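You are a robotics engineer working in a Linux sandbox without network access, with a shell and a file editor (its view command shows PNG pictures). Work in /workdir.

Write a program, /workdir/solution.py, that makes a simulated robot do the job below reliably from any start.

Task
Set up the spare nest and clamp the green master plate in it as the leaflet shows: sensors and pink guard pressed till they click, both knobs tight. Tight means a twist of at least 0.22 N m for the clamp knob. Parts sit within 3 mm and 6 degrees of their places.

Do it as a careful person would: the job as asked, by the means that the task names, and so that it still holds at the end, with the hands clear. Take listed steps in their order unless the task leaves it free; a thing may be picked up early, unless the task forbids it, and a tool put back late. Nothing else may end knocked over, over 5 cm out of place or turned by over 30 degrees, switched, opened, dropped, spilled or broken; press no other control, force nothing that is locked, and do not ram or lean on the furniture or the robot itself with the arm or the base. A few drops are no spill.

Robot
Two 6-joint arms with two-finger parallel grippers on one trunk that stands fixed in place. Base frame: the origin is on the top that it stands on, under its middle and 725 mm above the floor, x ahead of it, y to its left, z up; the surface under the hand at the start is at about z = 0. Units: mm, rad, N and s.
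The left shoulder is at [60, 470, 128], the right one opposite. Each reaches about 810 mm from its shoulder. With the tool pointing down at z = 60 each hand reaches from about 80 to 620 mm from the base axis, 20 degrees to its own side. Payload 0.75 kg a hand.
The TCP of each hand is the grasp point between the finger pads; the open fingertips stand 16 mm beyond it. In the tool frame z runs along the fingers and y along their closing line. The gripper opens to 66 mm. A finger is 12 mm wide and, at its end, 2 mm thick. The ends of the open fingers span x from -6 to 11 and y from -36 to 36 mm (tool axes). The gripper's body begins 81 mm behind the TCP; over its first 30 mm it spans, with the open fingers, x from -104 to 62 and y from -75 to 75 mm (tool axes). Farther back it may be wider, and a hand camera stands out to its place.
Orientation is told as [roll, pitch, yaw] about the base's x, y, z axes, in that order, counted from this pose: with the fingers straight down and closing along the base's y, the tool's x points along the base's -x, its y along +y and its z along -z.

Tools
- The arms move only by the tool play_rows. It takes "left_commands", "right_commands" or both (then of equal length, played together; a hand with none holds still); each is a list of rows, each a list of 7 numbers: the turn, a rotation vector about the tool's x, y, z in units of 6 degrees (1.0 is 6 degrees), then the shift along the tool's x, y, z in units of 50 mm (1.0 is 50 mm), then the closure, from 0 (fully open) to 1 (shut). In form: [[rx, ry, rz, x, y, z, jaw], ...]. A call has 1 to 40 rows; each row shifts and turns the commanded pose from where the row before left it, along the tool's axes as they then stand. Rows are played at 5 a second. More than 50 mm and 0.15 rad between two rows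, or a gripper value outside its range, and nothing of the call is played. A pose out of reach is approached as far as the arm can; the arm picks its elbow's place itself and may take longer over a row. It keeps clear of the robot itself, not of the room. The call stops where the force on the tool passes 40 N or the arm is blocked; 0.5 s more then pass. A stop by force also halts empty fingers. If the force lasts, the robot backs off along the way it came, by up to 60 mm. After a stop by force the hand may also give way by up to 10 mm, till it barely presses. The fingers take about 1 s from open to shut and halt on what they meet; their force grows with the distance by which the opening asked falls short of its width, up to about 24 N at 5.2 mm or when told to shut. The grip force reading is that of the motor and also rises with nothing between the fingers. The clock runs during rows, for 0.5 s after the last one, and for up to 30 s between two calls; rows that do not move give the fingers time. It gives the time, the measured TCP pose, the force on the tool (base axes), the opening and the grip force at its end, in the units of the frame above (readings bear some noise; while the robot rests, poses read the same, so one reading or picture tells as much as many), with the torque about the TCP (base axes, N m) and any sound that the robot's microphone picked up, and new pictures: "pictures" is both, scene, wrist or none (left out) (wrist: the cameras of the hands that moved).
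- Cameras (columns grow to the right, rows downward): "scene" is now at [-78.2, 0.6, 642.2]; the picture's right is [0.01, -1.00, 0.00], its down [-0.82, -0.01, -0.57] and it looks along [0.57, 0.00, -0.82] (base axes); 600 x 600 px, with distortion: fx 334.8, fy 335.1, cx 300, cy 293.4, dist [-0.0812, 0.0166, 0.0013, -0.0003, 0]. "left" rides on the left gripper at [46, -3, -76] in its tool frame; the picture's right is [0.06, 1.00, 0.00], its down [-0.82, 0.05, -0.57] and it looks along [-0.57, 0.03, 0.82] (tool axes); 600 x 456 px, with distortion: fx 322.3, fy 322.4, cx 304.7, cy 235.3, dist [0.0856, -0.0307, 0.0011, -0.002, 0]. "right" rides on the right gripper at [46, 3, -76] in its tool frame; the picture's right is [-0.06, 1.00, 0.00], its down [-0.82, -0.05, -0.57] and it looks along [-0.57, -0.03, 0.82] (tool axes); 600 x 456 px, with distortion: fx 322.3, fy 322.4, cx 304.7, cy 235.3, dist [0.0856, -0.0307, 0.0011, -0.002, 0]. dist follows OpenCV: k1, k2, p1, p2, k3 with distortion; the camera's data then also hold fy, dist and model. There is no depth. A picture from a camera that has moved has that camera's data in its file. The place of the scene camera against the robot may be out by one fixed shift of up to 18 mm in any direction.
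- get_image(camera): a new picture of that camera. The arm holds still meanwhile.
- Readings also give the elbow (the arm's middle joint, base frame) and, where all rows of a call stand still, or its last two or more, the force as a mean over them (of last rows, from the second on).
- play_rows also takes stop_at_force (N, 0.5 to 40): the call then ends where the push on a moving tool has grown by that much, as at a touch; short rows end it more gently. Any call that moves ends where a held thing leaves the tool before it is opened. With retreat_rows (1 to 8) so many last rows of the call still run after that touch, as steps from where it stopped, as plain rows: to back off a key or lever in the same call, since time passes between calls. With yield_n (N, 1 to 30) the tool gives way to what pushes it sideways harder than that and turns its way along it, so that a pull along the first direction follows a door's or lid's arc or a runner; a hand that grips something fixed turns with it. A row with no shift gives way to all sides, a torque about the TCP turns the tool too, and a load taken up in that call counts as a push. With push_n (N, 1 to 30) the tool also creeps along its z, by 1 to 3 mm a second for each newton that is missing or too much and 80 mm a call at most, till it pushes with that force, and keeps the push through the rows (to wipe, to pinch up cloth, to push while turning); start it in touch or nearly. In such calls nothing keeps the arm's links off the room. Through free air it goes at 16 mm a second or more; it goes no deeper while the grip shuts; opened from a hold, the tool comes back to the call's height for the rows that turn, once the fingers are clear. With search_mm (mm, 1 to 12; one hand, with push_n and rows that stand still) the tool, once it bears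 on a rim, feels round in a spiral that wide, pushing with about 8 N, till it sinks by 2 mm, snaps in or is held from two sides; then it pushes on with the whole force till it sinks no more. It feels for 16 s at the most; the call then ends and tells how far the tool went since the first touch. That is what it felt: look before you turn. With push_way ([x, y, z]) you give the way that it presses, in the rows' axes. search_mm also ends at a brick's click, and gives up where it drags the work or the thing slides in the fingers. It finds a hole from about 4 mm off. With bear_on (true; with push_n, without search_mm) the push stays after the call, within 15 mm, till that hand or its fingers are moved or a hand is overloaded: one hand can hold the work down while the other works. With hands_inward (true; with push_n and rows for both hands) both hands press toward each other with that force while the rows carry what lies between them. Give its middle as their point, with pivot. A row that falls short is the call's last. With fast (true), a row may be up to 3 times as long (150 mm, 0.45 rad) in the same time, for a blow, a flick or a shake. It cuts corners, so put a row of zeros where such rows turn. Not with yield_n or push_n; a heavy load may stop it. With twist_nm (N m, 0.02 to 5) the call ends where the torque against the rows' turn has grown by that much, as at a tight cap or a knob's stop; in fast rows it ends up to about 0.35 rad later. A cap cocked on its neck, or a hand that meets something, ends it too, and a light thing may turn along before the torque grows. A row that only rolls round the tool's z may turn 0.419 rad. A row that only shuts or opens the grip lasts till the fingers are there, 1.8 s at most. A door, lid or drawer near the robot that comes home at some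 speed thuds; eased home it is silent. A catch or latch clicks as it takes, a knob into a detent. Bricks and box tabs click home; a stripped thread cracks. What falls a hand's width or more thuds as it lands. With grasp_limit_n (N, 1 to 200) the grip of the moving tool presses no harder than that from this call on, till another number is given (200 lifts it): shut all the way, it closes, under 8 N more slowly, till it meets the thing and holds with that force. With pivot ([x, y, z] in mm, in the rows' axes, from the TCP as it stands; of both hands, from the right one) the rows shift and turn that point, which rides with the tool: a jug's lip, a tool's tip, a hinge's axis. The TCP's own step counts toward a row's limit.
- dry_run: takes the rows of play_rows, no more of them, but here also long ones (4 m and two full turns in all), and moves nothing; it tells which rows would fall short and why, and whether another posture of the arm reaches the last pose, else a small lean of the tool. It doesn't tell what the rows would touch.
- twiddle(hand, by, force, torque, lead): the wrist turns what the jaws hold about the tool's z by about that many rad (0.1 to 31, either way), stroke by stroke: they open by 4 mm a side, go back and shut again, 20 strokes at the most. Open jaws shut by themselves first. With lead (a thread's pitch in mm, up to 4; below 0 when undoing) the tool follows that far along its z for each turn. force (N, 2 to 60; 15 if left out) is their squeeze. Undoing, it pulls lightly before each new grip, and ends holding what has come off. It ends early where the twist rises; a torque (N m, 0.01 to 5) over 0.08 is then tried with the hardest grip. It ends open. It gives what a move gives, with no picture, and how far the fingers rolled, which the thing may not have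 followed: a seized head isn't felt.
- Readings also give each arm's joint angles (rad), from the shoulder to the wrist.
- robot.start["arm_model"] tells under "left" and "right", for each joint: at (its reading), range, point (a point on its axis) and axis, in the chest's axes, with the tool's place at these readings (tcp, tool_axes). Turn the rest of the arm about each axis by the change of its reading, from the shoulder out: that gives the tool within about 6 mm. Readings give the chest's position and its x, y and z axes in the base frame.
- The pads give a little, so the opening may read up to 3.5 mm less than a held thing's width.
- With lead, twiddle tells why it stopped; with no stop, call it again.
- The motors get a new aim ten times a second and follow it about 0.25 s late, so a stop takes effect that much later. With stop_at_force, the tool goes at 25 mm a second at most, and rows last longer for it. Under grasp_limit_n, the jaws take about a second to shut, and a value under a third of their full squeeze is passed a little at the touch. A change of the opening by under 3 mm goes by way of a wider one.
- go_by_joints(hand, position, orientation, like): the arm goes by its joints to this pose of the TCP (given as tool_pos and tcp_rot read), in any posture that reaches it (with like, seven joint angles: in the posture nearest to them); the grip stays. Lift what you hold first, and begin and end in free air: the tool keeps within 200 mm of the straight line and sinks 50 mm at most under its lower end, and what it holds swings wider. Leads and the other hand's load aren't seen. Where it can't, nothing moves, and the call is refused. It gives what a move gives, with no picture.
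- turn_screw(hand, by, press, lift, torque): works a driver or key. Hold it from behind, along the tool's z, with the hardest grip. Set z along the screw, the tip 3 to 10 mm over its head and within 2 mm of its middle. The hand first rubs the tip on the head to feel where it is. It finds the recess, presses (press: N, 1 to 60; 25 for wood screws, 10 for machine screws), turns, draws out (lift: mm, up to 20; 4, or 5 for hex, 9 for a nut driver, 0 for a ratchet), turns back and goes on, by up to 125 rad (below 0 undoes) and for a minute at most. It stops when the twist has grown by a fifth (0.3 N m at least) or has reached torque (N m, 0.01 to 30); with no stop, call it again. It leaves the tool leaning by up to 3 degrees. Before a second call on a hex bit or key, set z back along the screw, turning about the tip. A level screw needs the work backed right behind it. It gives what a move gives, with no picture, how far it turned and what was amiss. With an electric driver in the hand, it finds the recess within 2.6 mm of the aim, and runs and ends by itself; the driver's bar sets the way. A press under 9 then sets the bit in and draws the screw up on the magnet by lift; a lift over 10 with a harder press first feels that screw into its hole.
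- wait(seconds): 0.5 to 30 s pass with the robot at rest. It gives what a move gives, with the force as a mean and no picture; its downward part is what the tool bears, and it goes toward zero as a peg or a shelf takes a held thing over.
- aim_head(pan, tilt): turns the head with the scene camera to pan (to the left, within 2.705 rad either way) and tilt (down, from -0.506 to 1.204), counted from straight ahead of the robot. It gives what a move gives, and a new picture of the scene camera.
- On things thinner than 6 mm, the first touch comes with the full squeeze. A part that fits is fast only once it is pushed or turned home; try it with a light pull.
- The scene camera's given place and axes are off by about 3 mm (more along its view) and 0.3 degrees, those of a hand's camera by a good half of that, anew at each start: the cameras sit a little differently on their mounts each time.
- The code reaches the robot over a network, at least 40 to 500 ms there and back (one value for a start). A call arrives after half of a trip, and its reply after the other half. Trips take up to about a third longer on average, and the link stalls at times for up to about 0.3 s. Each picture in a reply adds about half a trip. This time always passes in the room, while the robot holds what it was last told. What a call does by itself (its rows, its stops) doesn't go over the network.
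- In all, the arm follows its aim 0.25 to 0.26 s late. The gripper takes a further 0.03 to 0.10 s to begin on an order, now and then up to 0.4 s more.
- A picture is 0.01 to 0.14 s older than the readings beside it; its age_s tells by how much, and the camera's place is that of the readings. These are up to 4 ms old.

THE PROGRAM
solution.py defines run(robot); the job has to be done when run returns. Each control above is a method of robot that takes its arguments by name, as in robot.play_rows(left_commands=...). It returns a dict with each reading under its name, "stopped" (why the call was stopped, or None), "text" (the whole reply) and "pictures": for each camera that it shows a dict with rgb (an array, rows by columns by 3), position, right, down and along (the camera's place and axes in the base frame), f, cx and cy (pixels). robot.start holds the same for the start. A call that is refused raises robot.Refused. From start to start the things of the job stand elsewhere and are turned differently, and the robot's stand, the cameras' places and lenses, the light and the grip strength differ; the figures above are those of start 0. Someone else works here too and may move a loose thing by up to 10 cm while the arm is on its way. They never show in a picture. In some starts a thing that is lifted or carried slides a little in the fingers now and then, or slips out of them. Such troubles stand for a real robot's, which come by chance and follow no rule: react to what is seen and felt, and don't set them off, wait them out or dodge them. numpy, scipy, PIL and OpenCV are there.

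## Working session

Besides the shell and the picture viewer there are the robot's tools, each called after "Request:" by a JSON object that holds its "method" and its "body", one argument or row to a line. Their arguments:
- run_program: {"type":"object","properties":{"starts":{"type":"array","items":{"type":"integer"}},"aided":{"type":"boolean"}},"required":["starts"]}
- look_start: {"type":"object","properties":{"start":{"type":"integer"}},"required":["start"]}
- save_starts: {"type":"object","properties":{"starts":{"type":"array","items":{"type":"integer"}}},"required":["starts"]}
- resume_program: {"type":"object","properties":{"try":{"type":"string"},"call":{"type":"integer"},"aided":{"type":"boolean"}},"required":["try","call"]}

Start 0 reads:
time_s: 0.0
left_tool_pos: [396.0, 470.7, 204.6]
left_tcp_rot: [0.002, 0.009, 0.0]
left_contact_force: [-0.3, 0.4, -0.4]
left_torque: [0.03, 0.03, -0.01]
left_grip_width: 66.1
left_grasp_force: 0.0
left_joint angles: [-0.002, -0.068, 0.0, 1.73, -0.002, 1.491, -0.003]
left_elbow: [98.8, 470.4, 431.3]
right_tool_pos: [253.7, -333.6, 368.1]
right_tcp_rot: [-0.007, 0.003, -0.002]
right_contact_force: [0.3, 0.7, -0.6]
right_torque: [-0.01, 0.0, 0.0]
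right_grip_width: 66.0
right_grasp_force: 0.0
right_joint angles: [0.616, -0.291, 0.0, 1.395, -0.002, 2.047, 0.614]
right_elbow: [36.6, -486.4, 433.9]
chest position: [-0.1, -0.0, 128.0]
chest axes: [[1.0, 0.0, 0.0], [0.0, 1.0, 0.0], [0.0, 0.0, 1.0]]
head pan, tilt: [0.007, 0.969]
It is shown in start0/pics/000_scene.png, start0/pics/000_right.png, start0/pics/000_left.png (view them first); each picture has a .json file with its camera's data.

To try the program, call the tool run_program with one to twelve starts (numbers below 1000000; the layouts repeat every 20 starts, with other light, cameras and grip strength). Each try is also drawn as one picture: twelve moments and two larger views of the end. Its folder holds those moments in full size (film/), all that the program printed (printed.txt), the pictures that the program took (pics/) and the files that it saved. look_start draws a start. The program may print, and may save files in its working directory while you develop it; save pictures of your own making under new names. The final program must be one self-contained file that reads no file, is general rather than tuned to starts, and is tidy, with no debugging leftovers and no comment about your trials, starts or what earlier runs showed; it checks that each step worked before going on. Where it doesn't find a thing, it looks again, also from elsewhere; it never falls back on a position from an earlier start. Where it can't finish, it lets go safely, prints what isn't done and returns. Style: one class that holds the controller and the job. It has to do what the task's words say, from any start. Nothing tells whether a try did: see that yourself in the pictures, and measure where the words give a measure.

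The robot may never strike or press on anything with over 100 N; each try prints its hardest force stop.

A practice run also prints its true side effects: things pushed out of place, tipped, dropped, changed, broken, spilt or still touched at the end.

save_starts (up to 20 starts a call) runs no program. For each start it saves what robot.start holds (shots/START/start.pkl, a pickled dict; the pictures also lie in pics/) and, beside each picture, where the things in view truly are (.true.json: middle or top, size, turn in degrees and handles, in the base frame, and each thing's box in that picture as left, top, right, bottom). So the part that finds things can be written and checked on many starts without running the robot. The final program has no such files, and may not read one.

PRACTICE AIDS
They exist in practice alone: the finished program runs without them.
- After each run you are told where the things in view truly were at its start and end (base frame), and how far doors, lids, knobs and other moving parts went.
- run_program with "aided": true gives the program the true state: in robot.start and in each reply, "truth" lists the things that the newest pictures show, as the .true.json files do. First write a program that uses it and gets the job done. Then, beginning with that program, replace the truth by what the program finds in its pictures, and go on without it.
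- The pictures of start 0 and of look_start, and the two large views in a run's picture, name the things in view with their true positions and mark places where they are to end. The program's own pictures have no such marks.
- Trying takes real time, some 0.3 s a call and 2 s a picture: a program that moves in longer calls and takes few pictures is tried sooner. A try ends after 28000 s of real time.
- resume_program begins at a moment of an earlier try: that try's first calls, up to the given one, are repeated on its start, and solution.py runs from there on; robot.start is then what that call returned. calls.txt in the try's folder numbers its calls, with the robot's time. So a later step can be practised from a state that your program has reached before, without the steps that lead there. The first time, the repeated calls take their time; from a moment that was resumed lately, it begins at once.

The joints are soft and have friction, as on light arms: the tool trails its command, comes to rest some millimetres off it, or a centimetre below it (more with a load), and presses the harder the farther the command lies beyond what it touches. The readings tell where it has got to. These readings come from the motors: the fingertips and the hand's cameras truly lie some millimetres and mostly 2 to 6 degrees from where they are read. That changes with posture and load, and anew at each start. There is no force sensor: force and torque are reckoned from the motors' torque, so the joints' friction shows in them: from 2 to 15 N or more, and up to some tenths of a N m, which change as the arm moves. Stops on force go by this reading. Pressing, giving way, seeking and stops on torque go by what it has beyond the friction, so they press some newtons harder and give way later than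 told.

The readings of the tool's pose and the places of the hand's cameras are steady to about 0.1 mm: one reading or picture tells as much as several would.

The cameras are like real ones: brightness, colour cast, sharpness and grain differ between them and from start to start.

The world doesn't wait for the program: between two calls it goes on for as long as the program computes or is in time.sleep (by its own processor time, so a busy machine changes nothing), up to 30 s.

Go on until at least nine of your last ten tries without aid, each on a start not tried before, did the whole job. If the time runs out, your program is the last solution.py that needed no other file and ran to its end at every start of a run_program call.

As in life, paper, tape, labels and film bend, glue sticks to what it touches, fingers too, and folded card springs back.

```bash
cd /workdir; ls -laR . | head -50; cat start0/pics/*.json; nproc; free -g; python3 -c "import cv2, scipy, numpy; print(cv2.__version__, scipy.__version__, numpy.__version__)"
```

```text
.:
total 16
drwxr-xr-x  4 agent agent 4096 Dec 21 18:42 .
drwxr-xr-x 22 root  root  4096 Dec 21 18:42 ..
drwxr-xr-x  2 agent agent 4096 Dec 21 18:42 pics
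drwxr-xr-x  3 agent agent 4096 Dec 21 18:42 start0

./pics:
total 8
drwxr-xr-x 2 agent agent 4096 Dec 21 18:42 .
drwxr-xr-x 4 agent agent 4096 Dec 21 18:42 ..

./start0:
total 12
drwxr-xr-x 3 agent agent 4096 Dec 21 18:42 .
drwxr-xr-x 4 agent agent 4096 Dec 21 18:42 ..
drwxr-xr-x 2 agent agent 4096 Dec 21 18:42 pics

./start0/pics:
total 1048
drwxr-xr-x 2 agent agent   4096 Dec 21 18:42 .
drwxr-xr-x 3 agent agent   4096 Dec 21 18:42 ..
-rw-r--r-- 1 agent agent    273 Jan  1  1970 000_left.json
-rw-r--r-- 1 agent agent 294030 Jan  1  1970 000_left.png
-rw-r--r-- 1 agent agent    276 Jan  1  1970 000_right.json
-rw-r--r-- 1 agent agent 329899 Jan  1  1970 000_right.png
-rw-r--r-- 1 agent agent    269 Jan  1  1970 000_scene.json
-rw-r--r-- 1 agent agent 422727 Jan  1  1970 000_scene.png
{"position": [349.6, 469.2, 281.2], "right": [-0.0588, 0.9983, 0.0016], "down": [0.8213, 0.0474, 0.5685], "along": [0.5675, 0.0348, -0.8227], "f": 322.3, "cx": 304.7, "cy": 235.3, "fy": 322.4, "dist": [0.0856, -0.0307, 0.0011, -0.002, 0], "model": "radial", "age_s": 0.096}{"position": [208.5, -330.2, 444.4], "right": [0.0614, 0.9981, -0.0067], "down": [0.8185, -0.0465, 0.5726], "along": [0.5712, -0.0406, -0.8198], "f": 322.3, "cx": 304.7, "cy": 235.3, "fy": 322.4, "dist": [0.0856, -0.0307, 0.0011, -0.002, 0], "model": "radial", "age_s": 0.081}{"position": [-78.2, 0.6, 642.2], "right": [0.0075, -1.0, 0.0], "down": [-0.8239, -0.0062, -0.5667], "along": [0.5667, 0.0043, -0.8239], "f": 334.8, "cx": 300.0, "cy": 293.4, "fy": 335.1, "dist": [-0.0812, 0.0166, 0.0013, -0.0003, 0], "model": "radial", "age_s": 0.118}2
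               total        used        free      shared  buff/cache   available
Mem:               3           0           3           0           0           3
Swap:              0           0           0
4.12.0 1.16.1 2.3.5
```

View /workdir/start0/pics/000_scene.png

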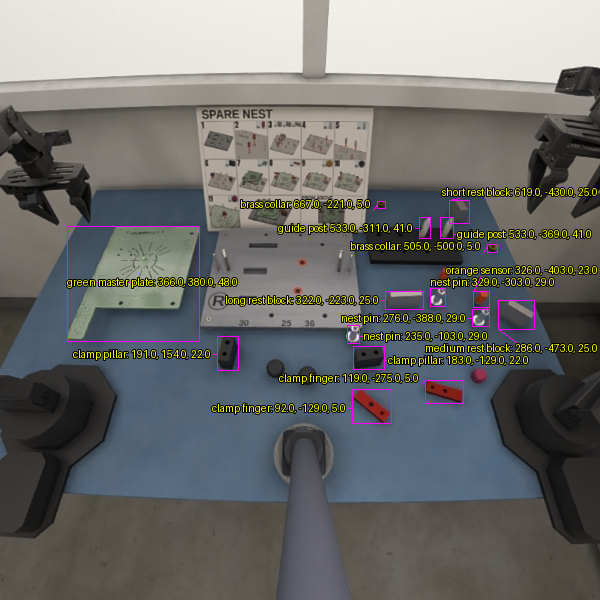

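View /workdir/start0/pics/000_right.png

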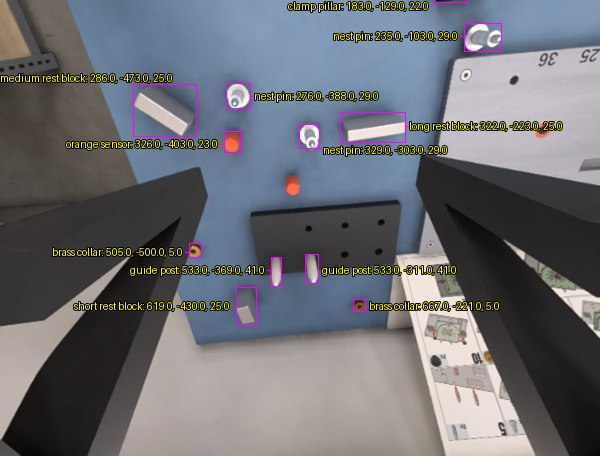

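View /workdir/start0/pics/000_left.png

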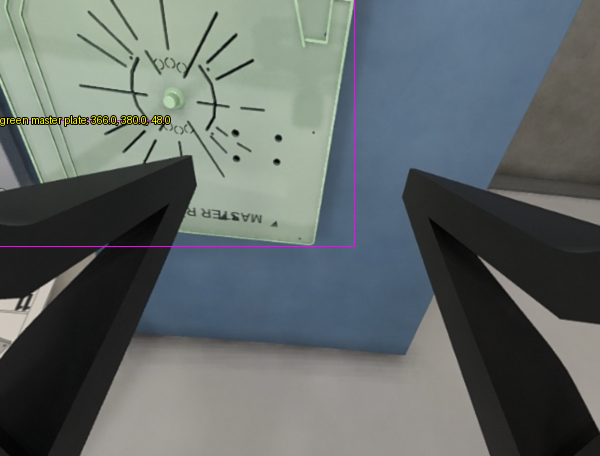

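Request:
{"method": "save_starts", "body": {
  "starts": [0,1,2,3,4,5,6,7,8,9,10,11,12,13,14,15,16,17,18,19]
}}

```text
shots/0: start.pkl, pics/000_scene.true.json, pics/000_right.true.json, pics/000_left.true.json
shots/1: start.pkl, pics/000_scene.true.json, pics/000_right.true.json, pics/000_left.true.json
shots/2: start.pkl, pics/000_scene.true.json, pics/000_right.true.json, pics/000_left.true.json
shots/3: start.pkl, pics/000_scene.true.json, pics/000_right.true.json, pics/000_left.true.json
shots/4: start.pkl, pics/000_scene.true.json, pics/000_right.true.json, pics/000_left.true.json
shots/5: start.pkl, pics/000_scene.true.json, pics/000_right.true.json, pics/000_left.true.json
shots/6: start.pkl, pics/000_scene.true.json, pics/000_right.true.json, pics/000_left.true.json
shots/7: start.pkl, pics/000_scene.true.json, pics/000_right.true.json, pics/000_left.true.json
shots/8: start.pkl, pics/000_scene.true.json, pics/000_right.true.json, pics/000_left.true.json
shots/9: start.pkl, pics/000_scene.true.json, pics/000_right.true.json, pics/000_left.true.json
shots/10: start.pkl, pics/000_scene.true.json, pics/000_right.true.json, pics/000_left.true.json
shots/11: start.pkl, pics/000_scene.true.json, pics/000_right.true.json, pics/000_left.true.json
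shots/12: start.pkl, pics/000_scene.true.json, pics/000_right.true.json, pics/000_left.true.json
shots/13: start.pkl, pics/000_scene.true.json, pics/000_right.true.json, pics/000_left.true.json
shots/14: start.pkl, pics/000_scene.true.json, pics/000_right.true.json, pics/000_left.true.json
shots/15: start.pkl, pics/000_scene.true.json, pics/000_right.true.json, pics/000_left.true.json
shots/16: start.pkl, pics/000_scene.true.json, pics/000_right.true.json, pics/000_left.true.json
shots/17: start.pkl, pics/000_scene.true.json, pics/000_right.true.json, pics/000_left.true.json
shots/18: start.pkl, pics/000_scene.true.json, pics/000_right.true.json, pics/000_left.true.json
shots/19: start.pkl, pics/000_scene.true.json, pics/000_right.true.json, pics/000_left.true.json
```

```bash
cd /workdir; ls -R shots/0; cat shots/0/pics/000_scene.true.json; echo; python3 -c "
import pickle
d=pickle.load(open('shots/0/start.pkl','rb'))
for k,v in d.items():
    if k=='pictures':
        for c,p in v.items():
            print(c,{a:(b if a!='rgb' else b.shape) for a,b in p.items()})
    else: print(k,':',v)
"
```

```text
shots/0:
pics
start.pkl

shots/0/pics:
000_left.json
000_left.png
000_left.true.json
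000_right.json
000_right.png
000_right.true.json
000_scene.json
000_scene.png
000_scene.true.json
{"time_s": 0.0, "things": [{"name": "nest pin", "centre": [276.0, -388.0, 29.0], "size": [27.0, 27.0, 58.0], "yaw": 64.0, "tilt": 0, "foot_top_z": [0.0, 59.0], "box": [472, 309, 489, 326]}, {"name": "nest pin", "centre": [235.0, -103.0, 29.0], "size": [27.0, 27.0, 58.0], "yaw": 138.0, "tilt": 0, "foot_top_z": [0.0, 59.0], "box": [347, 325, 359, 343]}, {"name": "nest pin", "centre": [329.0, -303.0, 29.0], "size": [27.0, 27.0, 58.0], "yaw": 164.0, "tilt": 0, "foot_top_z": [0.0, 59.0], "box": [430, 288, 445, 306]}, {"name": "guide post", "centre": [533.0, -311.0, 41.0], "size": [16.0, 16.0, 71.0], "yaw": -90.0, "tilt": 0, "foot_top_z": [5.0, 76.0], "box": [419, 217, 430, 238]}, {"name": "guide post", "centre": [533.0, -369.0, 41.0], "size": [16.0, 16.0, 71.0], "yaw": -90.0, "tilt": 0, "foot_top_z": [5.0, 76.0], "box": [440, 217, 453, 238]}, {"name": "long rest block", "centre": [322.0, -223.0, 25.0], "size": [72.0, 14.0, 50.0], "yaw": 94.0, "tilt": 0, "foot_top_z": [0.0, 50.0], "box": [385, 291, 423, 309]}, {"name": "medium rest block", "centre": [286.0, -473.0, 25.0], "size": [56.0, 18.0, 50.0], "yaw": 49.0, "tilt": 0, "foot_top_z": [0.0, 50.0], "box": [498, 300, 534, 329]}, {"name": "short rest block", "centre": [619.0, -430.0, 25.0], "size": [40.0, 22.0, 50.0], "yaw": -171.0, "tilt": 0, "foot_top_z": [0.0, 50.0], "box": [449, 200, 469, 223]}, {"name": "clamp pillar", "centre": [183.0, -129.0, 22.0], "size": [53.0, 24.0, 43.0], "yaw": 99.0, "tilt": 0, "foot_top_z": [0.0, 43.0], "box": [353, 346, 384, 369]}, {"name": "clamp finger", "centre": [92.0, -129.0, 5.0], "size": [71.0, 22.0, 10.0], "yaw": -132.0, "tilt": 0, "foot_top_z": [0.0, 10.0], "box": [352, 389, 391, 423]}, {"name":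 "brass collar", "centre": [505.0, -500.0, 5.0], "size": [22.0, 22.0, 9.0], "yaw": -103.0, "tilt": 0, "foot_top_z": [0.0, 9.0], "box": [487, 244, 497, 252]}, {"name": "clamp pillar", "centre": [191.0, 154.0, 22.0], "size": [53.0, 24.0, 43.0], "yaw": 174.0, "tilt": 0, "foot_top_z": [0.0, 43.0], "box": [217, 336, 238, 370]}, {"name": "clamp finger", "centre": [119.0, -275.0, 5.0], "size": [71.0, 22.0, 10.0], "yaw": 72.0, "tilt": 0, "foot_top_z": [0.0, 10.0], "box": [425, 380, 463, 403]}, {"name": "brass collar", "centre": [667.0, -221.0, 5.0], "size": [22.0, 22.0, 9.0], "yaw": 161.0, "tilt": 0, "foot_top_z": [0.0, 9.0], "box": [377, 201, 385, 208]}, {"name": "green master plate", "centre": [366.0, 380.0, 48.0], "size": [223.0, 323.0, 15.0], "yaw": -90.0, "tilt": 0, "foot_top_z": [40.0, 55.0], "box": [67, 226, 199, 341]}, {"name": "orange sensor", "centre": [326.0, -403.0, 23.0], "size": [18.0, 18.0, 45.0], "yaw": -132.0, "tilt": 0, "foot_top_z": [0.0, 45.0], "box": [473, 291, 489, 307]}]}
stopped : None
text : time_s: 0.0
left_tool_pos: [396.0, 470.7, 204.6]
left_tcp_rot: [0.002, 0.009, 0.0]
left_contact_force: [-0.3, 0.4, -0.4]
left_torque: [0.03, 0.03, -0.01]
left_grip_width: 66.1
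left_grasp_force: 0.0
left_joint angles: [-0.002, -0.068, 0.0, 1.73, -0.002, 1.491, -0.003]
left_elbow: [98.8, 470.4, 431.3]
right_tool_pos: [253.7, -333.6, 368.1]
right_tcp_rot: [-0.007, 0.003, -0.002]
right_contact_force: [0.3, 0.7, -0.6]
right_torque: [-0.01, 0.0, 0.0]
right_grip_width: 66.0
right_grasp_force: 0.0
right_joint angles: [0.616, -0.291, 0.0, 1.395, -0.002, 2.047, 0.614]
right_elbow: [36.6, -486.4, 433.9]
chest position: [-0.1, -0.0, 128.0]
chest axes: [[1.0, 0.0, 0.0], [0.0, 1.0, 0.0], [0.0, 0.0, 1.0]]
head pan, tilt: [0.007, 0.969]
time_s : 0.0
left_tool_pos : [396.0, 470.7, 204.6]
left_tcp_rot : [0.002, 0.009, 0.0]
left_contact_force : [-0.3, 0.4, -0.4]
left_torque : [0.03, 0.03, -0.01]
left_grip_width : 66.1
left_grasp_force : 0.0
left_joint angles : [-0.002, -0.068, 0.0, 1.73, -0.002, 1.491, -0.003]
left_elbow : [98.8, 470.4, 431.3]
right_tool_pos : [253.7, -333.6, 368.1]
right_tcp_rot : [-0.007, 0.003, -0.002]
right_contact_force : [0.3, 0.7, -0.6]
right_torque : [-0.01, 0.0, 0.0]
right_grip_width : 66.0
right_grasp_force : 0.0
right_joint angles : [0.616, -0.291, 0.0, 1.395, -0.002, 2.047, 0.614]
right_elbow : [36.6, -486.4, 433.9]
chest position : [-0.1, -0.0, 128.0]
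chest axes : [[1.0, 0.0, 0.0], [0.0, 1.0, 0.0], [0.0, 0.0, 1.0]]
head pan, tilt : [0.007, 0.969]
scene {'position': array([-7.820e+01,  6.000e-01,  6.422e+02]), 'right': array([ 0.0075, -1.    ,  0.    ]), 'down': array([-0.8239, -0.0062, -0.5667]), 'along': array([ 0.5667,  0.0043, -0.8239]), 'f': 334.8, 'cx': 300.0, 'cy': 293.4, 'fy': 335.1, 'dist': array([-0.0812,  0.0166,  0.0013, -0.0003,  0.    ]), 'model': 'radial', 'age_s': 0.118, 'rgb': (600, 600, 3)}
right {'position': array([ 208.5, -330.2,  444.4]), 'right': array([ 0.0614,  0.9981, -0.0067]), 'down': array([ 0.8185, -0.0465,  0.5726]), 'along': array([ 0.5712, -0.0406, -0.8198]), 'f': 322.3, 'cx': 304.7, 'cy': 235.3, 'fy': 322.4, 'dist': array([ 0.0856, -0.0307,  0.0011, -0.002 ,  0.    ]), 'model': 'radial', 'age_s': 0.081, 'rgb': (456, 600, 3)}
left {'position': array([349.6, 469.2, 281.2]), 'right': array([-0.0588,  0.9983,  0.0016]), 'down': array([0.8213, 0.0474, 0.5685]), 'along': array([ 0.5675,  0.0348, -0.8227]), 'f': 322.3, 'cx': 304.7, 'cy': 235.3, 'fy': 322.4, 'dist': array([ 0.0856, -0.0307,  0.0011, -0.002 ,  0.    ]), 'model': 'radial', 'age_s': 0.096, 'rgb': (456, 600, 3)}
arm_model : {'left': {'at': [-0.00192, -0.06789, 0.0, 1.72892, -0.00122, 1.49016, -0.00349], 'range': [[-3.05433, 3.05433], [-1.81514, 1.22173], [0.0, 0.0], [0.03491, 3.10669], [-3.05433, 3.05433], [-1.8326, 2.19911], [-3.05433, 3.05433]], 'point': [[60.0, 470.0, -48.0], [60.0, 470.0, 0.0], [60.0, 470.0, 0.0], [99.0, 470.1, 303.4], [298.2, 470.5, 285.4], [397.8, 470.6, 276.4], [396.8, 470.8, 171.6]], 'axis': [[0.0, 0.0, -1.0], [-0.0019, 1.0, 0.0], [0.0, 0.0, 0.0], [-0.0019, 1.0, 0.0], [-0.9959, -0.0019, 0.09], [-0.0018, 1.0, 0.0013], [0.0095, -0.0013, 1.0]], 'slides': [False, False, False, False, False, False, False], 'tcp':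 [396.0, 470.9, 76.7], 'tool_axes': [[-1.0, 0.0008, 0.0087], [0.0008, 1.0, 0.0013], [-0.0087, 0.0013, -1.0]]}, 'right': {'at': [0.61575, -0.29164, 0.0, 1.39399, -0.00244, 2.04692, 0.61505], 'range': [[-3.05433, 3.05433], [-1.81514, 1.22173], [0.0, 0.0], [0.03491, 3.10669], [-3.05433, 3.05433], [-1.8326, 2.19911], [-3.05433, 3.05433]], 'point': [[60.0, -470.0, -48.0], [60.0, -470.0, 0.0], [60.0, -470.0, 0.0], [36.2, -486.9, 304.5], [181.8, -383.8, 394.8], [254.7, -332.3, 439.9], [254.2, -332.9, 335.2]], 'axis': [[0.0, 0.0, 1.0], [-0.5776, 0.8164, 0.0], [0.0, 0.0, 0.0], [-0.5776, 0.8164, 0.0], [0.7284, 0.5153, 0.4515], [-0.5766, 0.817, -0.0022], [-0.0051, -0.0063, -1.0]], 'slides': [False, False, False, False, False, False, False], 'tcp': [253.8, -333.5, 240.2], 'tool_axes': [[-1.0, 0.0012, 0.0043], [0.0012, 1.0, -0.0063], [-0.0043, -0.0063, -1.0]]}}
```

View /workdir/shots/0/pics/000_scene.png

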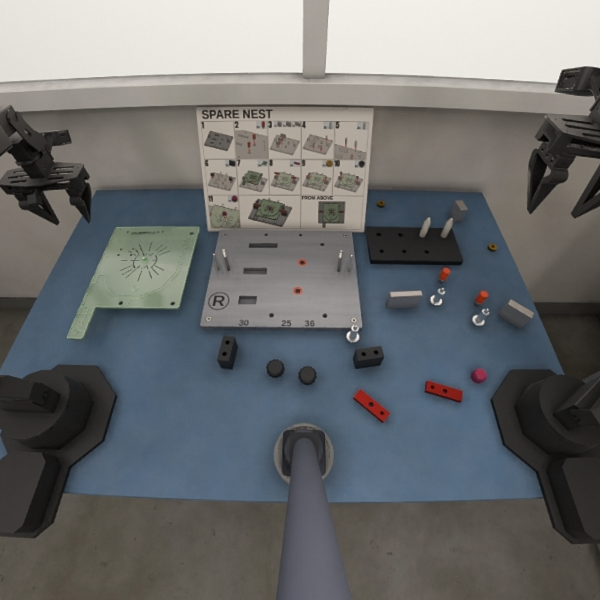

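```bash
cd /workdir; mkdir -p tmp; python3 -c "
import cv2, numpy as np
for k in range(0,20,4):
    ims=[cv2.resize(cv2.imread(f'shots/{i}/pics/000_scene.png')[80:500],None,fx=1.5,fy=1.5,interpolation=cv2.INTER_CUBIC) for i in range(k,k+4)]
    cv2.imwrite(f'tmp/m{k}.png',np.vstack([np.hstack(ims[:2]),np.hstack(ims[2:])]))
"
python3 -c "
import json,collections
c=collections.Counter()
for i in range(20):
    names=set()
    for cam in ['scene','left','right']:
        d=json.load(open(f'shots/{i}/pics/000_{cam}.true.json'))
        for t in d['things']:
            names.add((t['name'],tuple(t['size']),tuple(k for k in t.keys() if k not in ['name','centre','size','yaw','tilt','foot_top_z','box'])))
    c.update(names)
for k,v in sorted(c.items()): print(k,v)
"
```

```text
('brass collar', (22.0, 22.0, 9.0), ()) 20
('clamp finger', (71.0, 22.0, 10.0), ()) 20
('clamp pillar', (53.0, 24.0, 43.0), ()) 20
('green master plate', (223.0, 323.0, 15.0), ()) 20
('guide post', (16.0, 16.0, 71.0), ()) 20
('long rest block', (72.0, 14.0, 50.0), ()) 20
('medium rest block', (56.0, 18.0, 50.0), ()) 20
('nest pin', (27.0, 27.0, 58.0), ()) 20
('orange sensor', (18.0, 18.0, 45.0), ()) 20
('short rest block', (40.0, 22.0, 50.0), ()) 20
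```

View /workdir/tmp/m0.png

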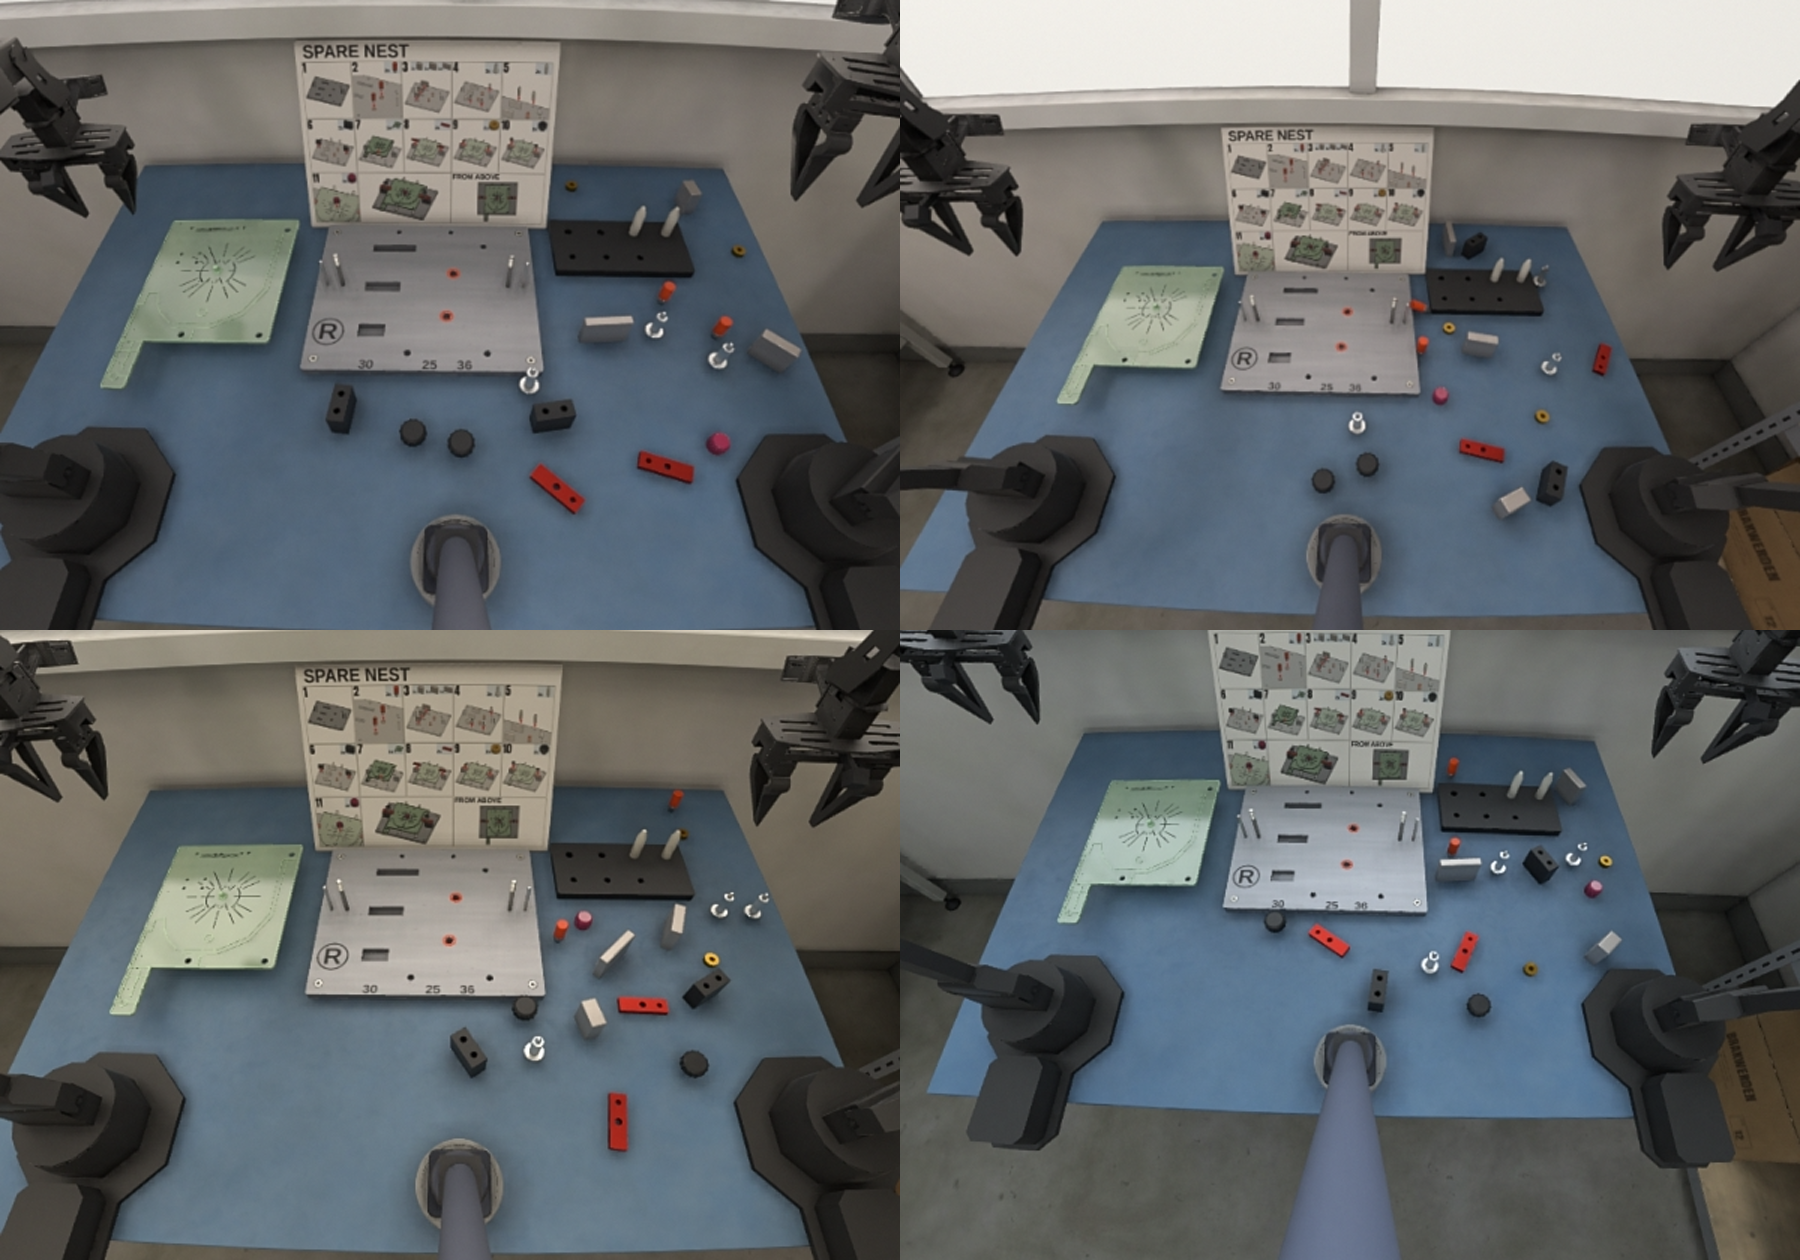

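View /workdir/tmp/m4.png

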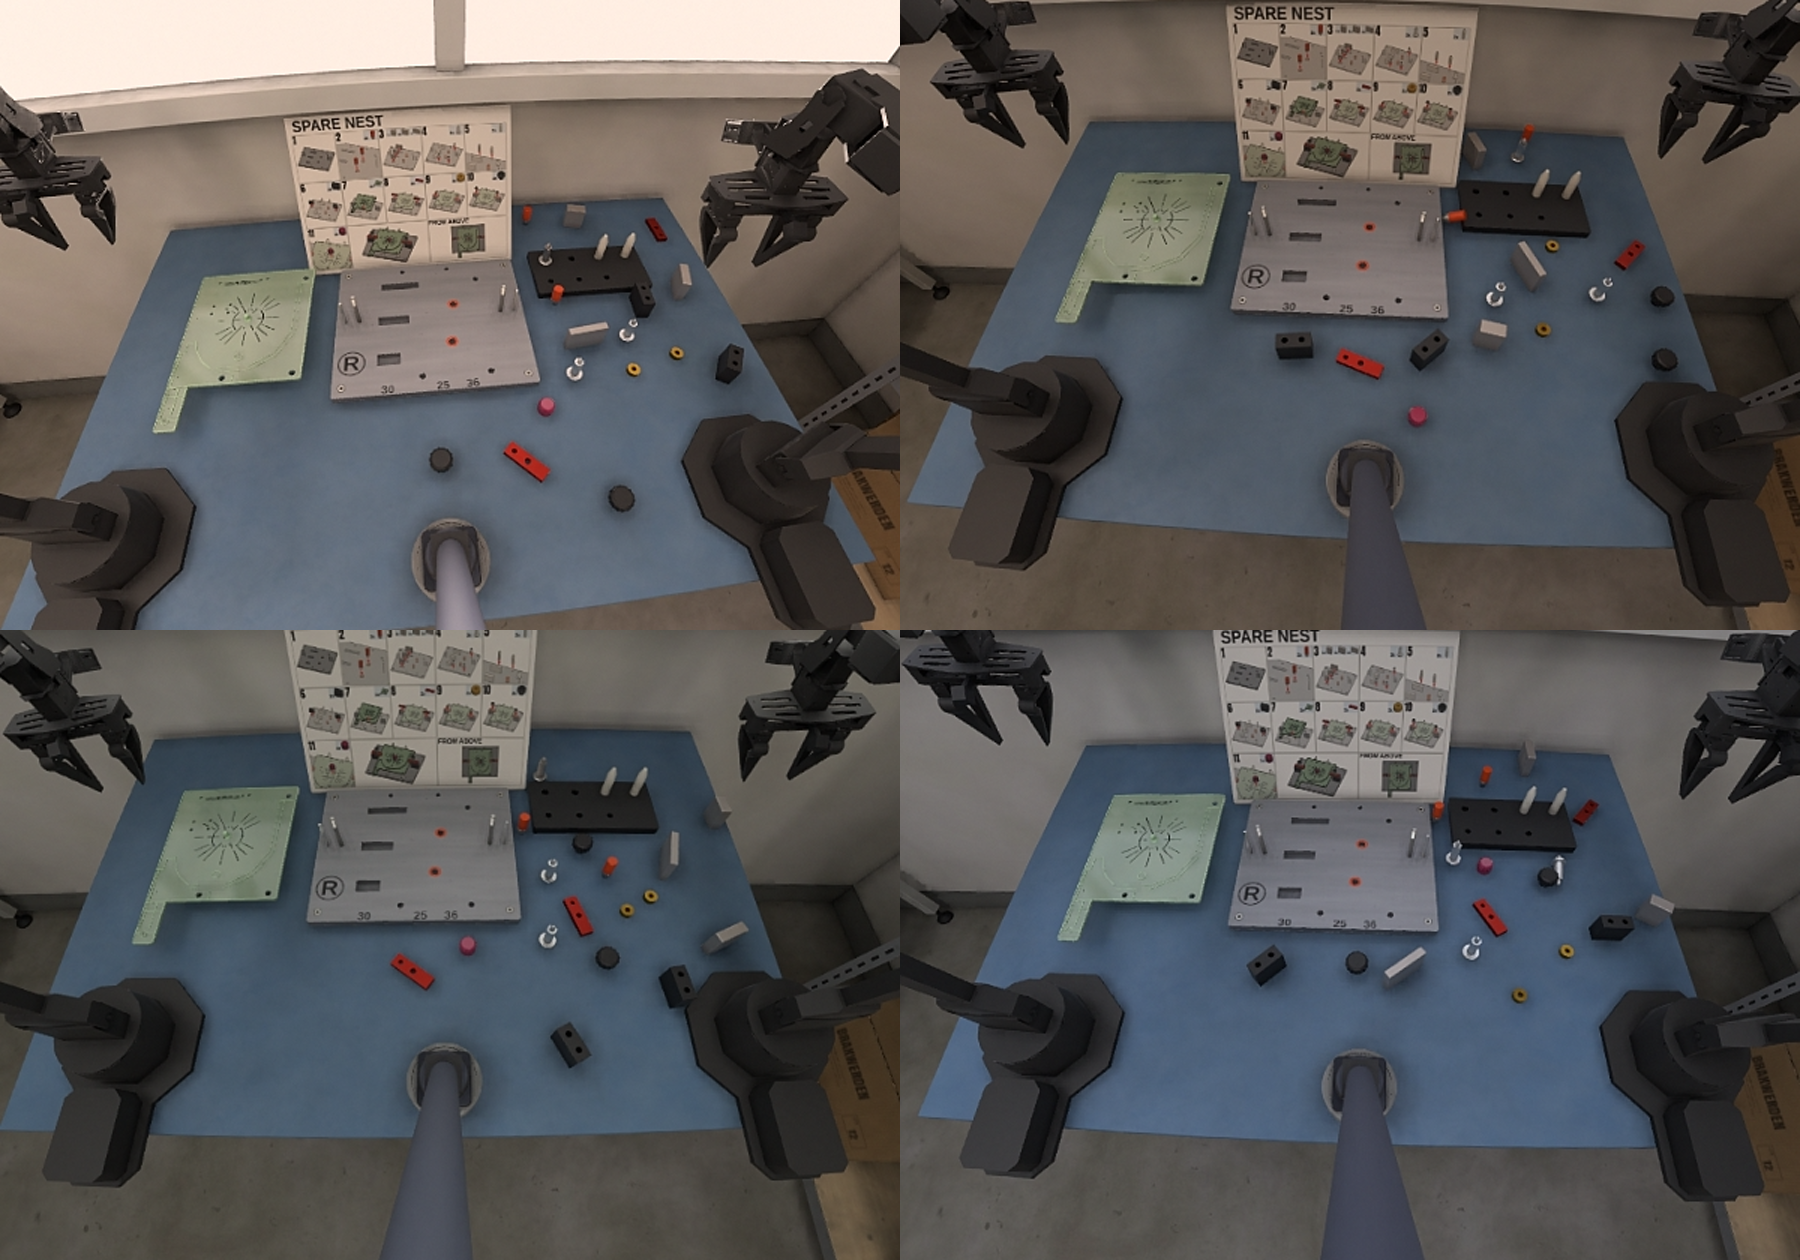

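```bash
cd /workdir; python3 -c "
import json,pickle,numpy as np
import cv2
import matplotlib
" ; python3 -c "
import json,pickle,numpy as np
for i in range(20):
    d=pickle.load(open(f'shots/{i}/start.pkl','rb'))
    things={}
    for cam in ['scene','left','right']:
        for t in json.load(open(f'shots/{i}/pics/000_{cam}.true.json'))['things']:
            things[(t['name'],tuple(t['centre']))]=t
    p=d['pictures']['scene']
    print(i,len(things),'scene',p['position'],p['f'],'head',d['head pan, tilt'],'sh',d['arm_model']['left']['point'][1],d['arm_model']['right']['point'][1], 'wf',d['pictures']['left']['f'],d['pictures']['right']['f'])
    print('    ',[(t['centre'],t['yaw']) for t in things.values() if t['name'] in('green master plate','guide post')], d['left_tool_pos'],d['right_tool_pos'])
"; pip list 2>/dev/null
```

```text
0 16 scene [-7.820e+01  6.000e-01  6.422e+02] 334.8 head [0.007, 0.969] sh [60.0, 470.0, 0.0] [60.0, -470.0, 0.0] wf 322.3 322.3
     [([533.0, -311.0, 41.0], -90.0), ([533.0, -369.0, 41.0], -90.0), ([366.0, 380.0, 48.0], -90.0)] [396.0, 470.7, 204.6] [253.7, -333.6, 368.1]
1 16 scene [-74.1   1.7 646.9] 270.8 head [0.019, 0.911] sh [60.0, 470.0, 0.0] [60.0, -470.0, 0.0] wf 322.3 322.3
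     [([533.0, -311.0, 41.0], -90.0), ([533.0, -369.0, 41.0], -90.0), ([366.0, 380.0, 48.0], -90.0)] [300.3, 470.1, 315.0] [289.6, -437.7, 319.0]
2 16 scene [-80.7   1.  639.5] 323.1 head [0.012, 1.002] sh [60.0, 470.0, 0.0] [60.0, -470.0, 0.0] wf 322.3 322.3
     [([533.0, -311.0, 41.0], -90.0), ([533.0, -369.0, 41.0], -90.0), ([366.0, 380.0, 48.0], -90.0)] [396.9, 470.5, 280.9] [348.0, -368.6, 285.8]
3 16 scene [-91.4   1.8 629.9] 276.5 head [0.028, 1.131] sh [60.0, 470.0, 0.0] [60.0, -470.0, 0.0] wf 322.3 322.3
     [([533.0, -311.0, 41.0], -90.0), ([533.0, -369.0, 41.0], -90.0), ([366.0, 380.0, 48.0], -90.0)] [396.6, 469.9, 291.5] [341.5, -409.9, 296.5]
4 16 scene [-75.5  -7.7 645.7] 284.7 head [-0.091, 0.927] sh [60.0, 470.0, 0.0] [60.0, -470.0, 0.0] wf 322.3 322.3
     [([533.0, -361.0, 41.0], -90.0), ([533.0, -419.0, 41.0], -90.0), ([366.0, 330.0, 48.0], -90.0)] [396.3, 469.8, 277.1] [268.5, -387.4, 282.4]
5 16 scene [-86.3   3.4 634.3] 296.2 head [0.045, 1.07] sh [60.0, 470.0, 0.0] [60.0, -470.0, 0.0] wf 322.3 322.3
     [([533.0, -311.0, 41.0], -90.0), ([533.0, -369.0, 41.0], -90.0), ([366.0, 380.0, 48.0], -90.0)] [395.6, 470.7, 244.8] [402.0, -417.2, 249.0]
6 16 scene [-91.5  -0.8 629.9] 288.1 head [-0.012, 1.131] sh [60.0, 470.0, 0.0] [60.0, -470.0, 0.0] wf 322.3 322.3
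     [([533.0, -311.0, 41.0], -90.0), ([533.0, -369.0, 41.0], -90.0), ([366.0, 380.0, 48.0], -90.0)] [395.9, 471.1, 204.2] [396.1, -469.5, 204.7]
7 16 scene [-88.4   2.3 632.4] 289.5 head [0.033, 1.096] sh [60.0, 470.0, 0.0] [60.0, -470.0, 0.0] wf 322.3 322.3
     [([533.0, -311.0, 41.0], -90.0), ([533.0, -369.0, 41.0], -90.0), ([366.0, 380.0, 48.0], -90.0)] [396.8, 469.0, 282.5] [313.8, -420.3, 286.8]
8 16 scene [-86.8   1.4 633.8] 322.0 head [0.019, 1.077] sh [60.0, 470.0, 0.0] [60.0, -470.0, 0.0] wf 322.3 322.3
     [([533.0, -311.0, 41.0], -90.0), ([533.0, -369.0, 41.0], -90.0), ([366.0, 380.0, 48.0], -90.0)] [396.9, 469.5, 307.7] [258.1, -367.5, 312.2]
9 16 scene [-7.84e+01 -3.00e-01  6.42e+02] 277.4 head [-0.003, 0.97] sh [60.0, 470.0, 0.0] [60.0, -470.0, 0.0] wf 322.3 322.3
     [([533.0, -311.0, 41.0], -90.0), ([533.0, -369.0, 41.0], -90.0), ([366.0, 380.0, 48.0], -90.0)] [396.6, 469.7, 245.4] [341.9, -347.4, 249.9]
10 16 scene [-78.3   5.8 642.3] 310.3 head [0.072, 0.967] sh [60.0, 470.0, 0.0] [60.0, -470.0, 0.0] wf 322.3 322.3
     [([533.0, -311.0, 41.0], -90.0), ([533.0, -369.0, 41.0], -90.0), ([366.0, 380.0, 48.0], -90.0)] [300.2, 470.6, 326.1] [311.9, -439.0, 331.8]
11 16 scene [-84.7   3.8 635.8] 326.8 head [0.049, 1.051] sh [60.0, 470.0, 0.0] [60.0, -470.0, 0.0] wf 322.3 322.3
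     [([533.0, -311.0, 41.0], -90.0), ([533.0, -369.0, 41.0], -90.0), ([366.0, 380.0, 48.0], -90.0)] [395.3, 470.9, 204.3] [299.4, -392.6, 359.5]
12 16 scene [-87.4   2.2 633.3] 312.2 head [0.031, 1.084] sh [60.0, 470.0, 0.0] [60.0, -470.0, 0.0] wf 322.3 322.3
     [([533.0, -311.0, 41.0], -90.0), ([533.0, -369.0, 41.0], -90.0), ([366.0, 380.0, 48.0], -90.0)] [396.9, 469.7, 301.3] [310.4, -477.2, 305.8]
13 16 scene [-8.570e+01 -1.000e-01  6.347e+02] 312.9 head [-0.002, 1.065] sh [60.0, 470.0, 0.0] [60.0, -470.0, 0.0] wf 322.3 322.3
     [([533.0, -311.0, 41.0], -90.0), ([533.0, -369.0, 41.0], -90.0), ([366.0, 380.0, 48.0], -90.0)] [286.3, 49.1, 267.4] [396.3, -469.8, 267.3]
14 16 scene [-76.5   1.6 644.1] 304.4 head [0.019, 0.946] sh [60.0, 470.0, 0.0] [60.0, -470.0, 0.0] wf 322.3 322.3
     [([533.0, -311.0, 41.0], -90.0), ([533.0, -369.0, 41.0], -90.0), ([366.0, 380.0, 48.0], -90.0)] [299.9, 469.8, 311.9] [287.5, -448.0, 314.1]
15 16 scene [-80.8  -0.7 639.4] 346.9 head [-0.009, 1.004] sh [60.0, 470.0, 0.0] [60.0, -470.0, 0.0] wf 322.3 322.3
     [([533.0, -311.0, 41.0], -90.0), ([533.0, -369.0, 41.0], -90.0), ([366.0, 380.0, 48.0], -90.0)] [289.1, 31.0, 268.6] [392.9, -342.3, 249.4]
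16 16 scene [-86.6   4.7 634.1] 335.9 head [0.065, 1.072] sh [60.0, 470.0, 0.0] [60.0, -470.0, 0.0] wf 322.3 322.3
     [([533.0, -311.0, 41.0], -90.0), ([533.0, -369.0, 41.0], -90.0), ([366.0, 380.0, 48.0], -90.0)] [289.2, 25.7, 246.2] [319.9, -270.1, 294.0]
17 16 scene [-8.130e+01 -3.000e-01  6.389e+02] 326.7 head [-0.003, 1.009] sh [60.0, 470.0, 0.0] [60.0, -470.0, 0.0] wf 322.3 322.3
     [([533.0, -311.0, 41.0], -90.0), ([533.0, -369.0, 41.0], -90.0), ([366.0, 380.0, 48.0], -90.0)] [300.4, 470.2, 325.9] [290.9, -301.1, 345.4]
18 16 scene [-75.8   1.6 645. ] 274.5 head [0.019, 0.935] sh [60.0, 470.0, 0.0] [60.0, -470.0, 0.0] wf 322.3 322.3
     [([533.0, -311.0, 41.0], -90.0), ([533.0, -369.0, 41.0], -90.0), ([366.0, 380.0, 48.0], -90.0)] [396.3, 469.8, 245.2] [378.0, -345.9, 249.0]
19 16 scene [-7.790e+01  1.000e-01  6.426e+02] 344.9 head [0.002, 0.963] sh [60.0, 470.0, 0.0] [60.0, -470.0, 0.0] wf 322.3 322.3
     [([533.0, -311.0, 41.0], -90.0), ([533.0, -369.0, 41.0], -90.0), ([366.0, 380.0, 48.0], -90.0)] [396.3, 469.1, 244.5] [317.1, -386.1, 249.6]Traceback (most recent call last):
  File "<string>", line 4, in <module>
    import matplotlib
ModuleNotFoundError: No module named 'matplotlib'
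```

View /workdir/tmp/m8.png

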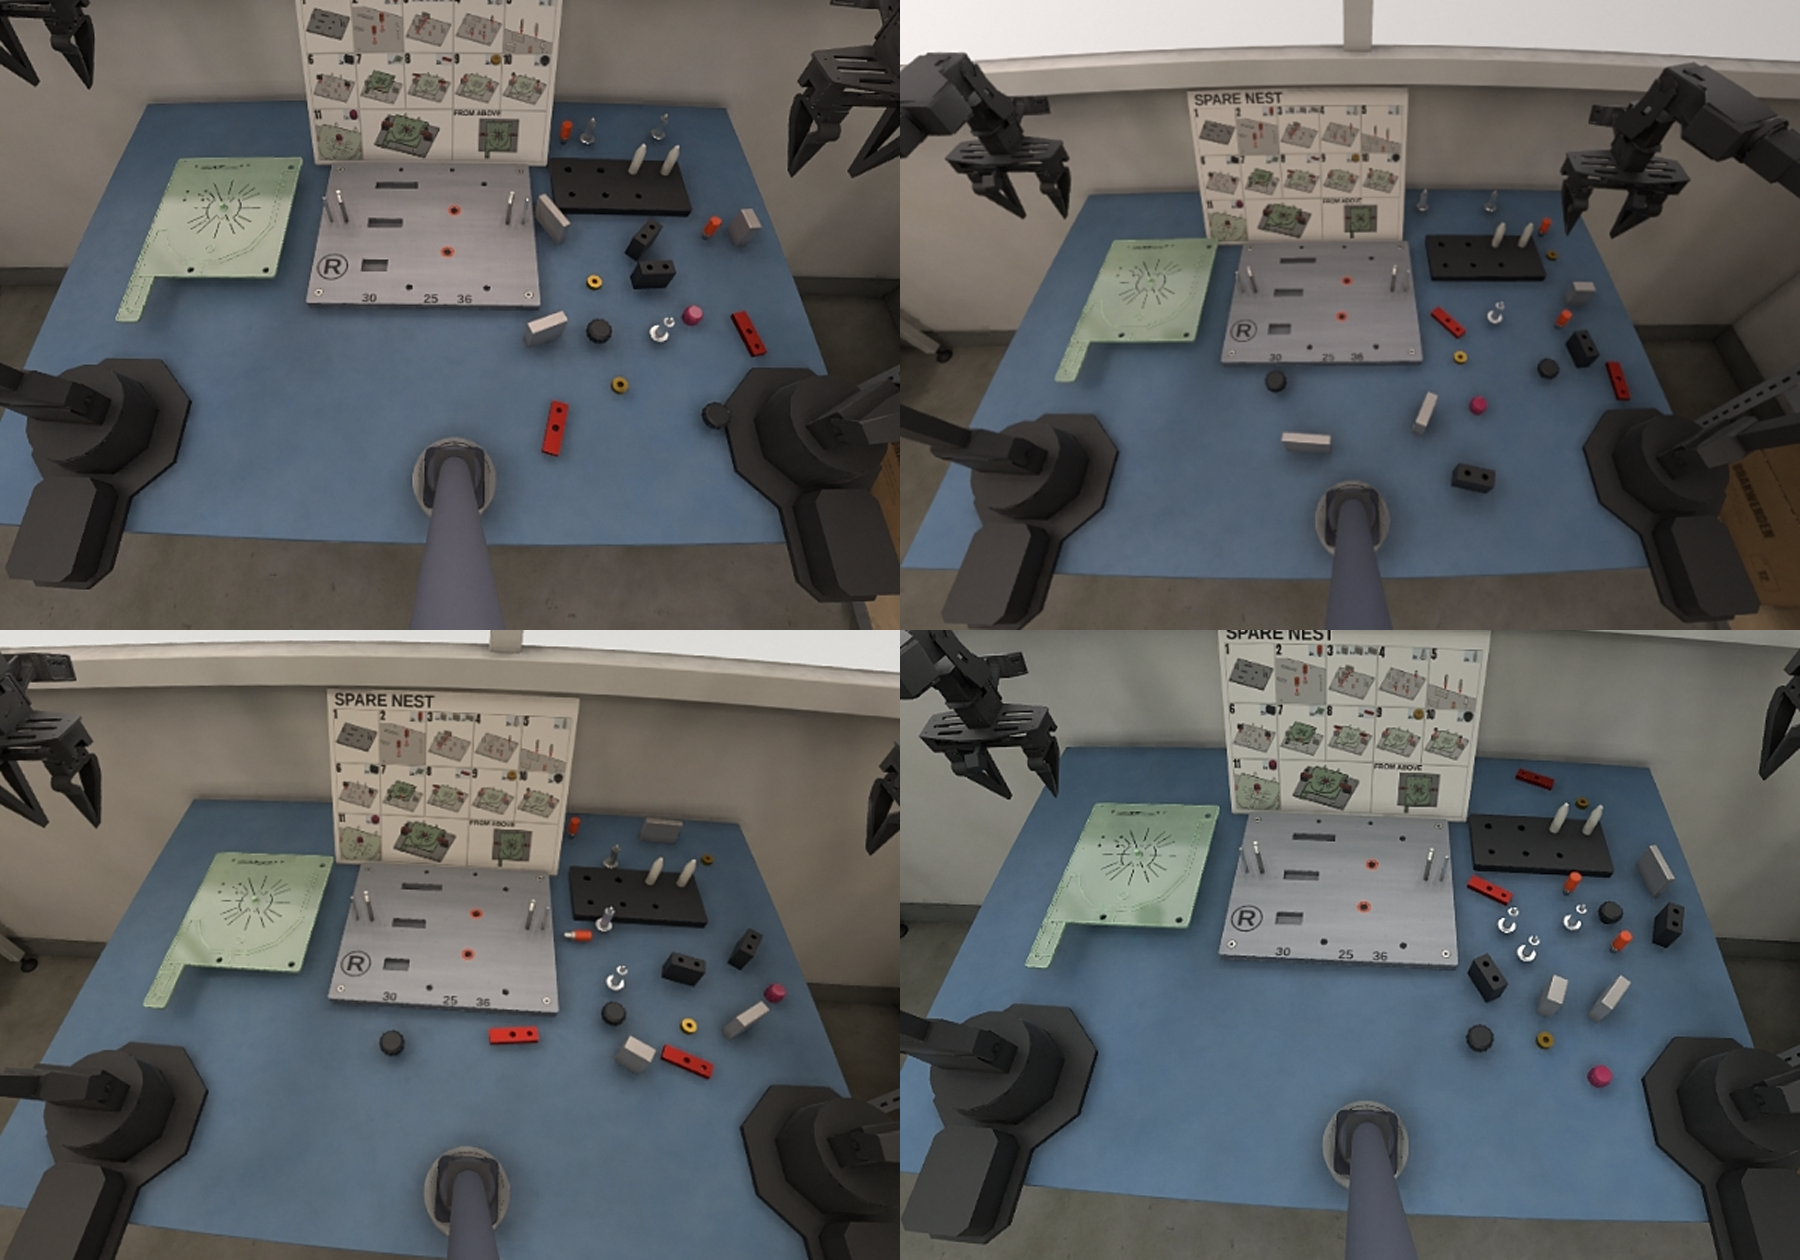

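```bash
cd /workdir; python3 -c "
import json,pickle,numpy as np
for i in range(20):
    things={}
    for cam in ['scene','left','right']:
        for t in json.load(open(f'shots/{i}/pics/000_{cam}.true.json'))['things']:
            things[(t['name'],tuple(t['centre']))]=t
    print(i,[(t['name'],t['centre'],t['tilt'],t['foot_top_z']) for t in things.values() if t['name'] not in ('green master plate','guide post') and (t['tilt']>1 or abs(t['foot_top_z'][0])>0.5)])
P=[]
for i in range(20):
    for t in json.load(open(f'shots/{i}/pics/000_scene.true.json'))['things']:
        if t['name'] not in ('green master plate','guide post'): P.append(t['centre'][:2])
import cv2
im=np.full((800,1300,3),255,np.uint8)
for x,y in P: cv2.circle(im,(int(650-y),int(780-x)),3,(0,0,200),-1)
for v in range(-600,700,100):
    cv2.line(im,(650-v,0),(650-v,800),(200,200,200)); cv2.putText(im,str(v),(650-v,12),0,.4,(0,0,0))
for v in range(0,800,100):
    cv2.line(im,(0,780-v),(1300,780-v),(200,200,200)); cv2.putText(im,str(v),(0,780-v),0,.4,(0,0,0))
cv2.imwrite('tmp/dist.png',im)
"; python3 -m pip list 2>/dev/null; which gcc g++ cc
```

```text
0 []
1 [('orange sensor', [451.0, -143.0, 16.0], 60, [-5.0, 36.0])]
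2 []
3 []
4 [('nest pin', [532.0, -246.0, 34.0], 0, [5.0, 64.0])]
5 []
6 []
7 [('nest pin', [393.0, -355.0, 10.0], 100, [-13.0, 34.0])]
8 []
9 []
10 []
11 []
12 []
13 [('nest pin', [492.0, 112.0, 34.0], 0, [5.0, 64.0]), ('nest pin', [521.0, -131.0, 21.0], 59, [-8.0, 49.0])]
14 []
15 [('nest pin', [210.0, 51.0, 10.0], 100, [-10.0, 31.0])]
16 []
17 [('nest pin', [602.0, -332.0, 10.0], 100, [-10.0, 31.0])]
18 []
19 [('nest pin', [475.0, -253.0, 34.0], 0, [5.0, 64.0])]which: no gcc in (/usr/local/sbin:/usr/local/bin:/usr/sbin:/usr/bin:/sbin:/bin)
which: no g++ in (/usr/local/sbin:/usr/local/bin:/usr/sbin:/usr/bin:/sbin:/bin)
which: no cc in (/usr/local/sbin:/usr/local/bin:/usr/sbin:/usr/bin:/sbin:/bin)
```

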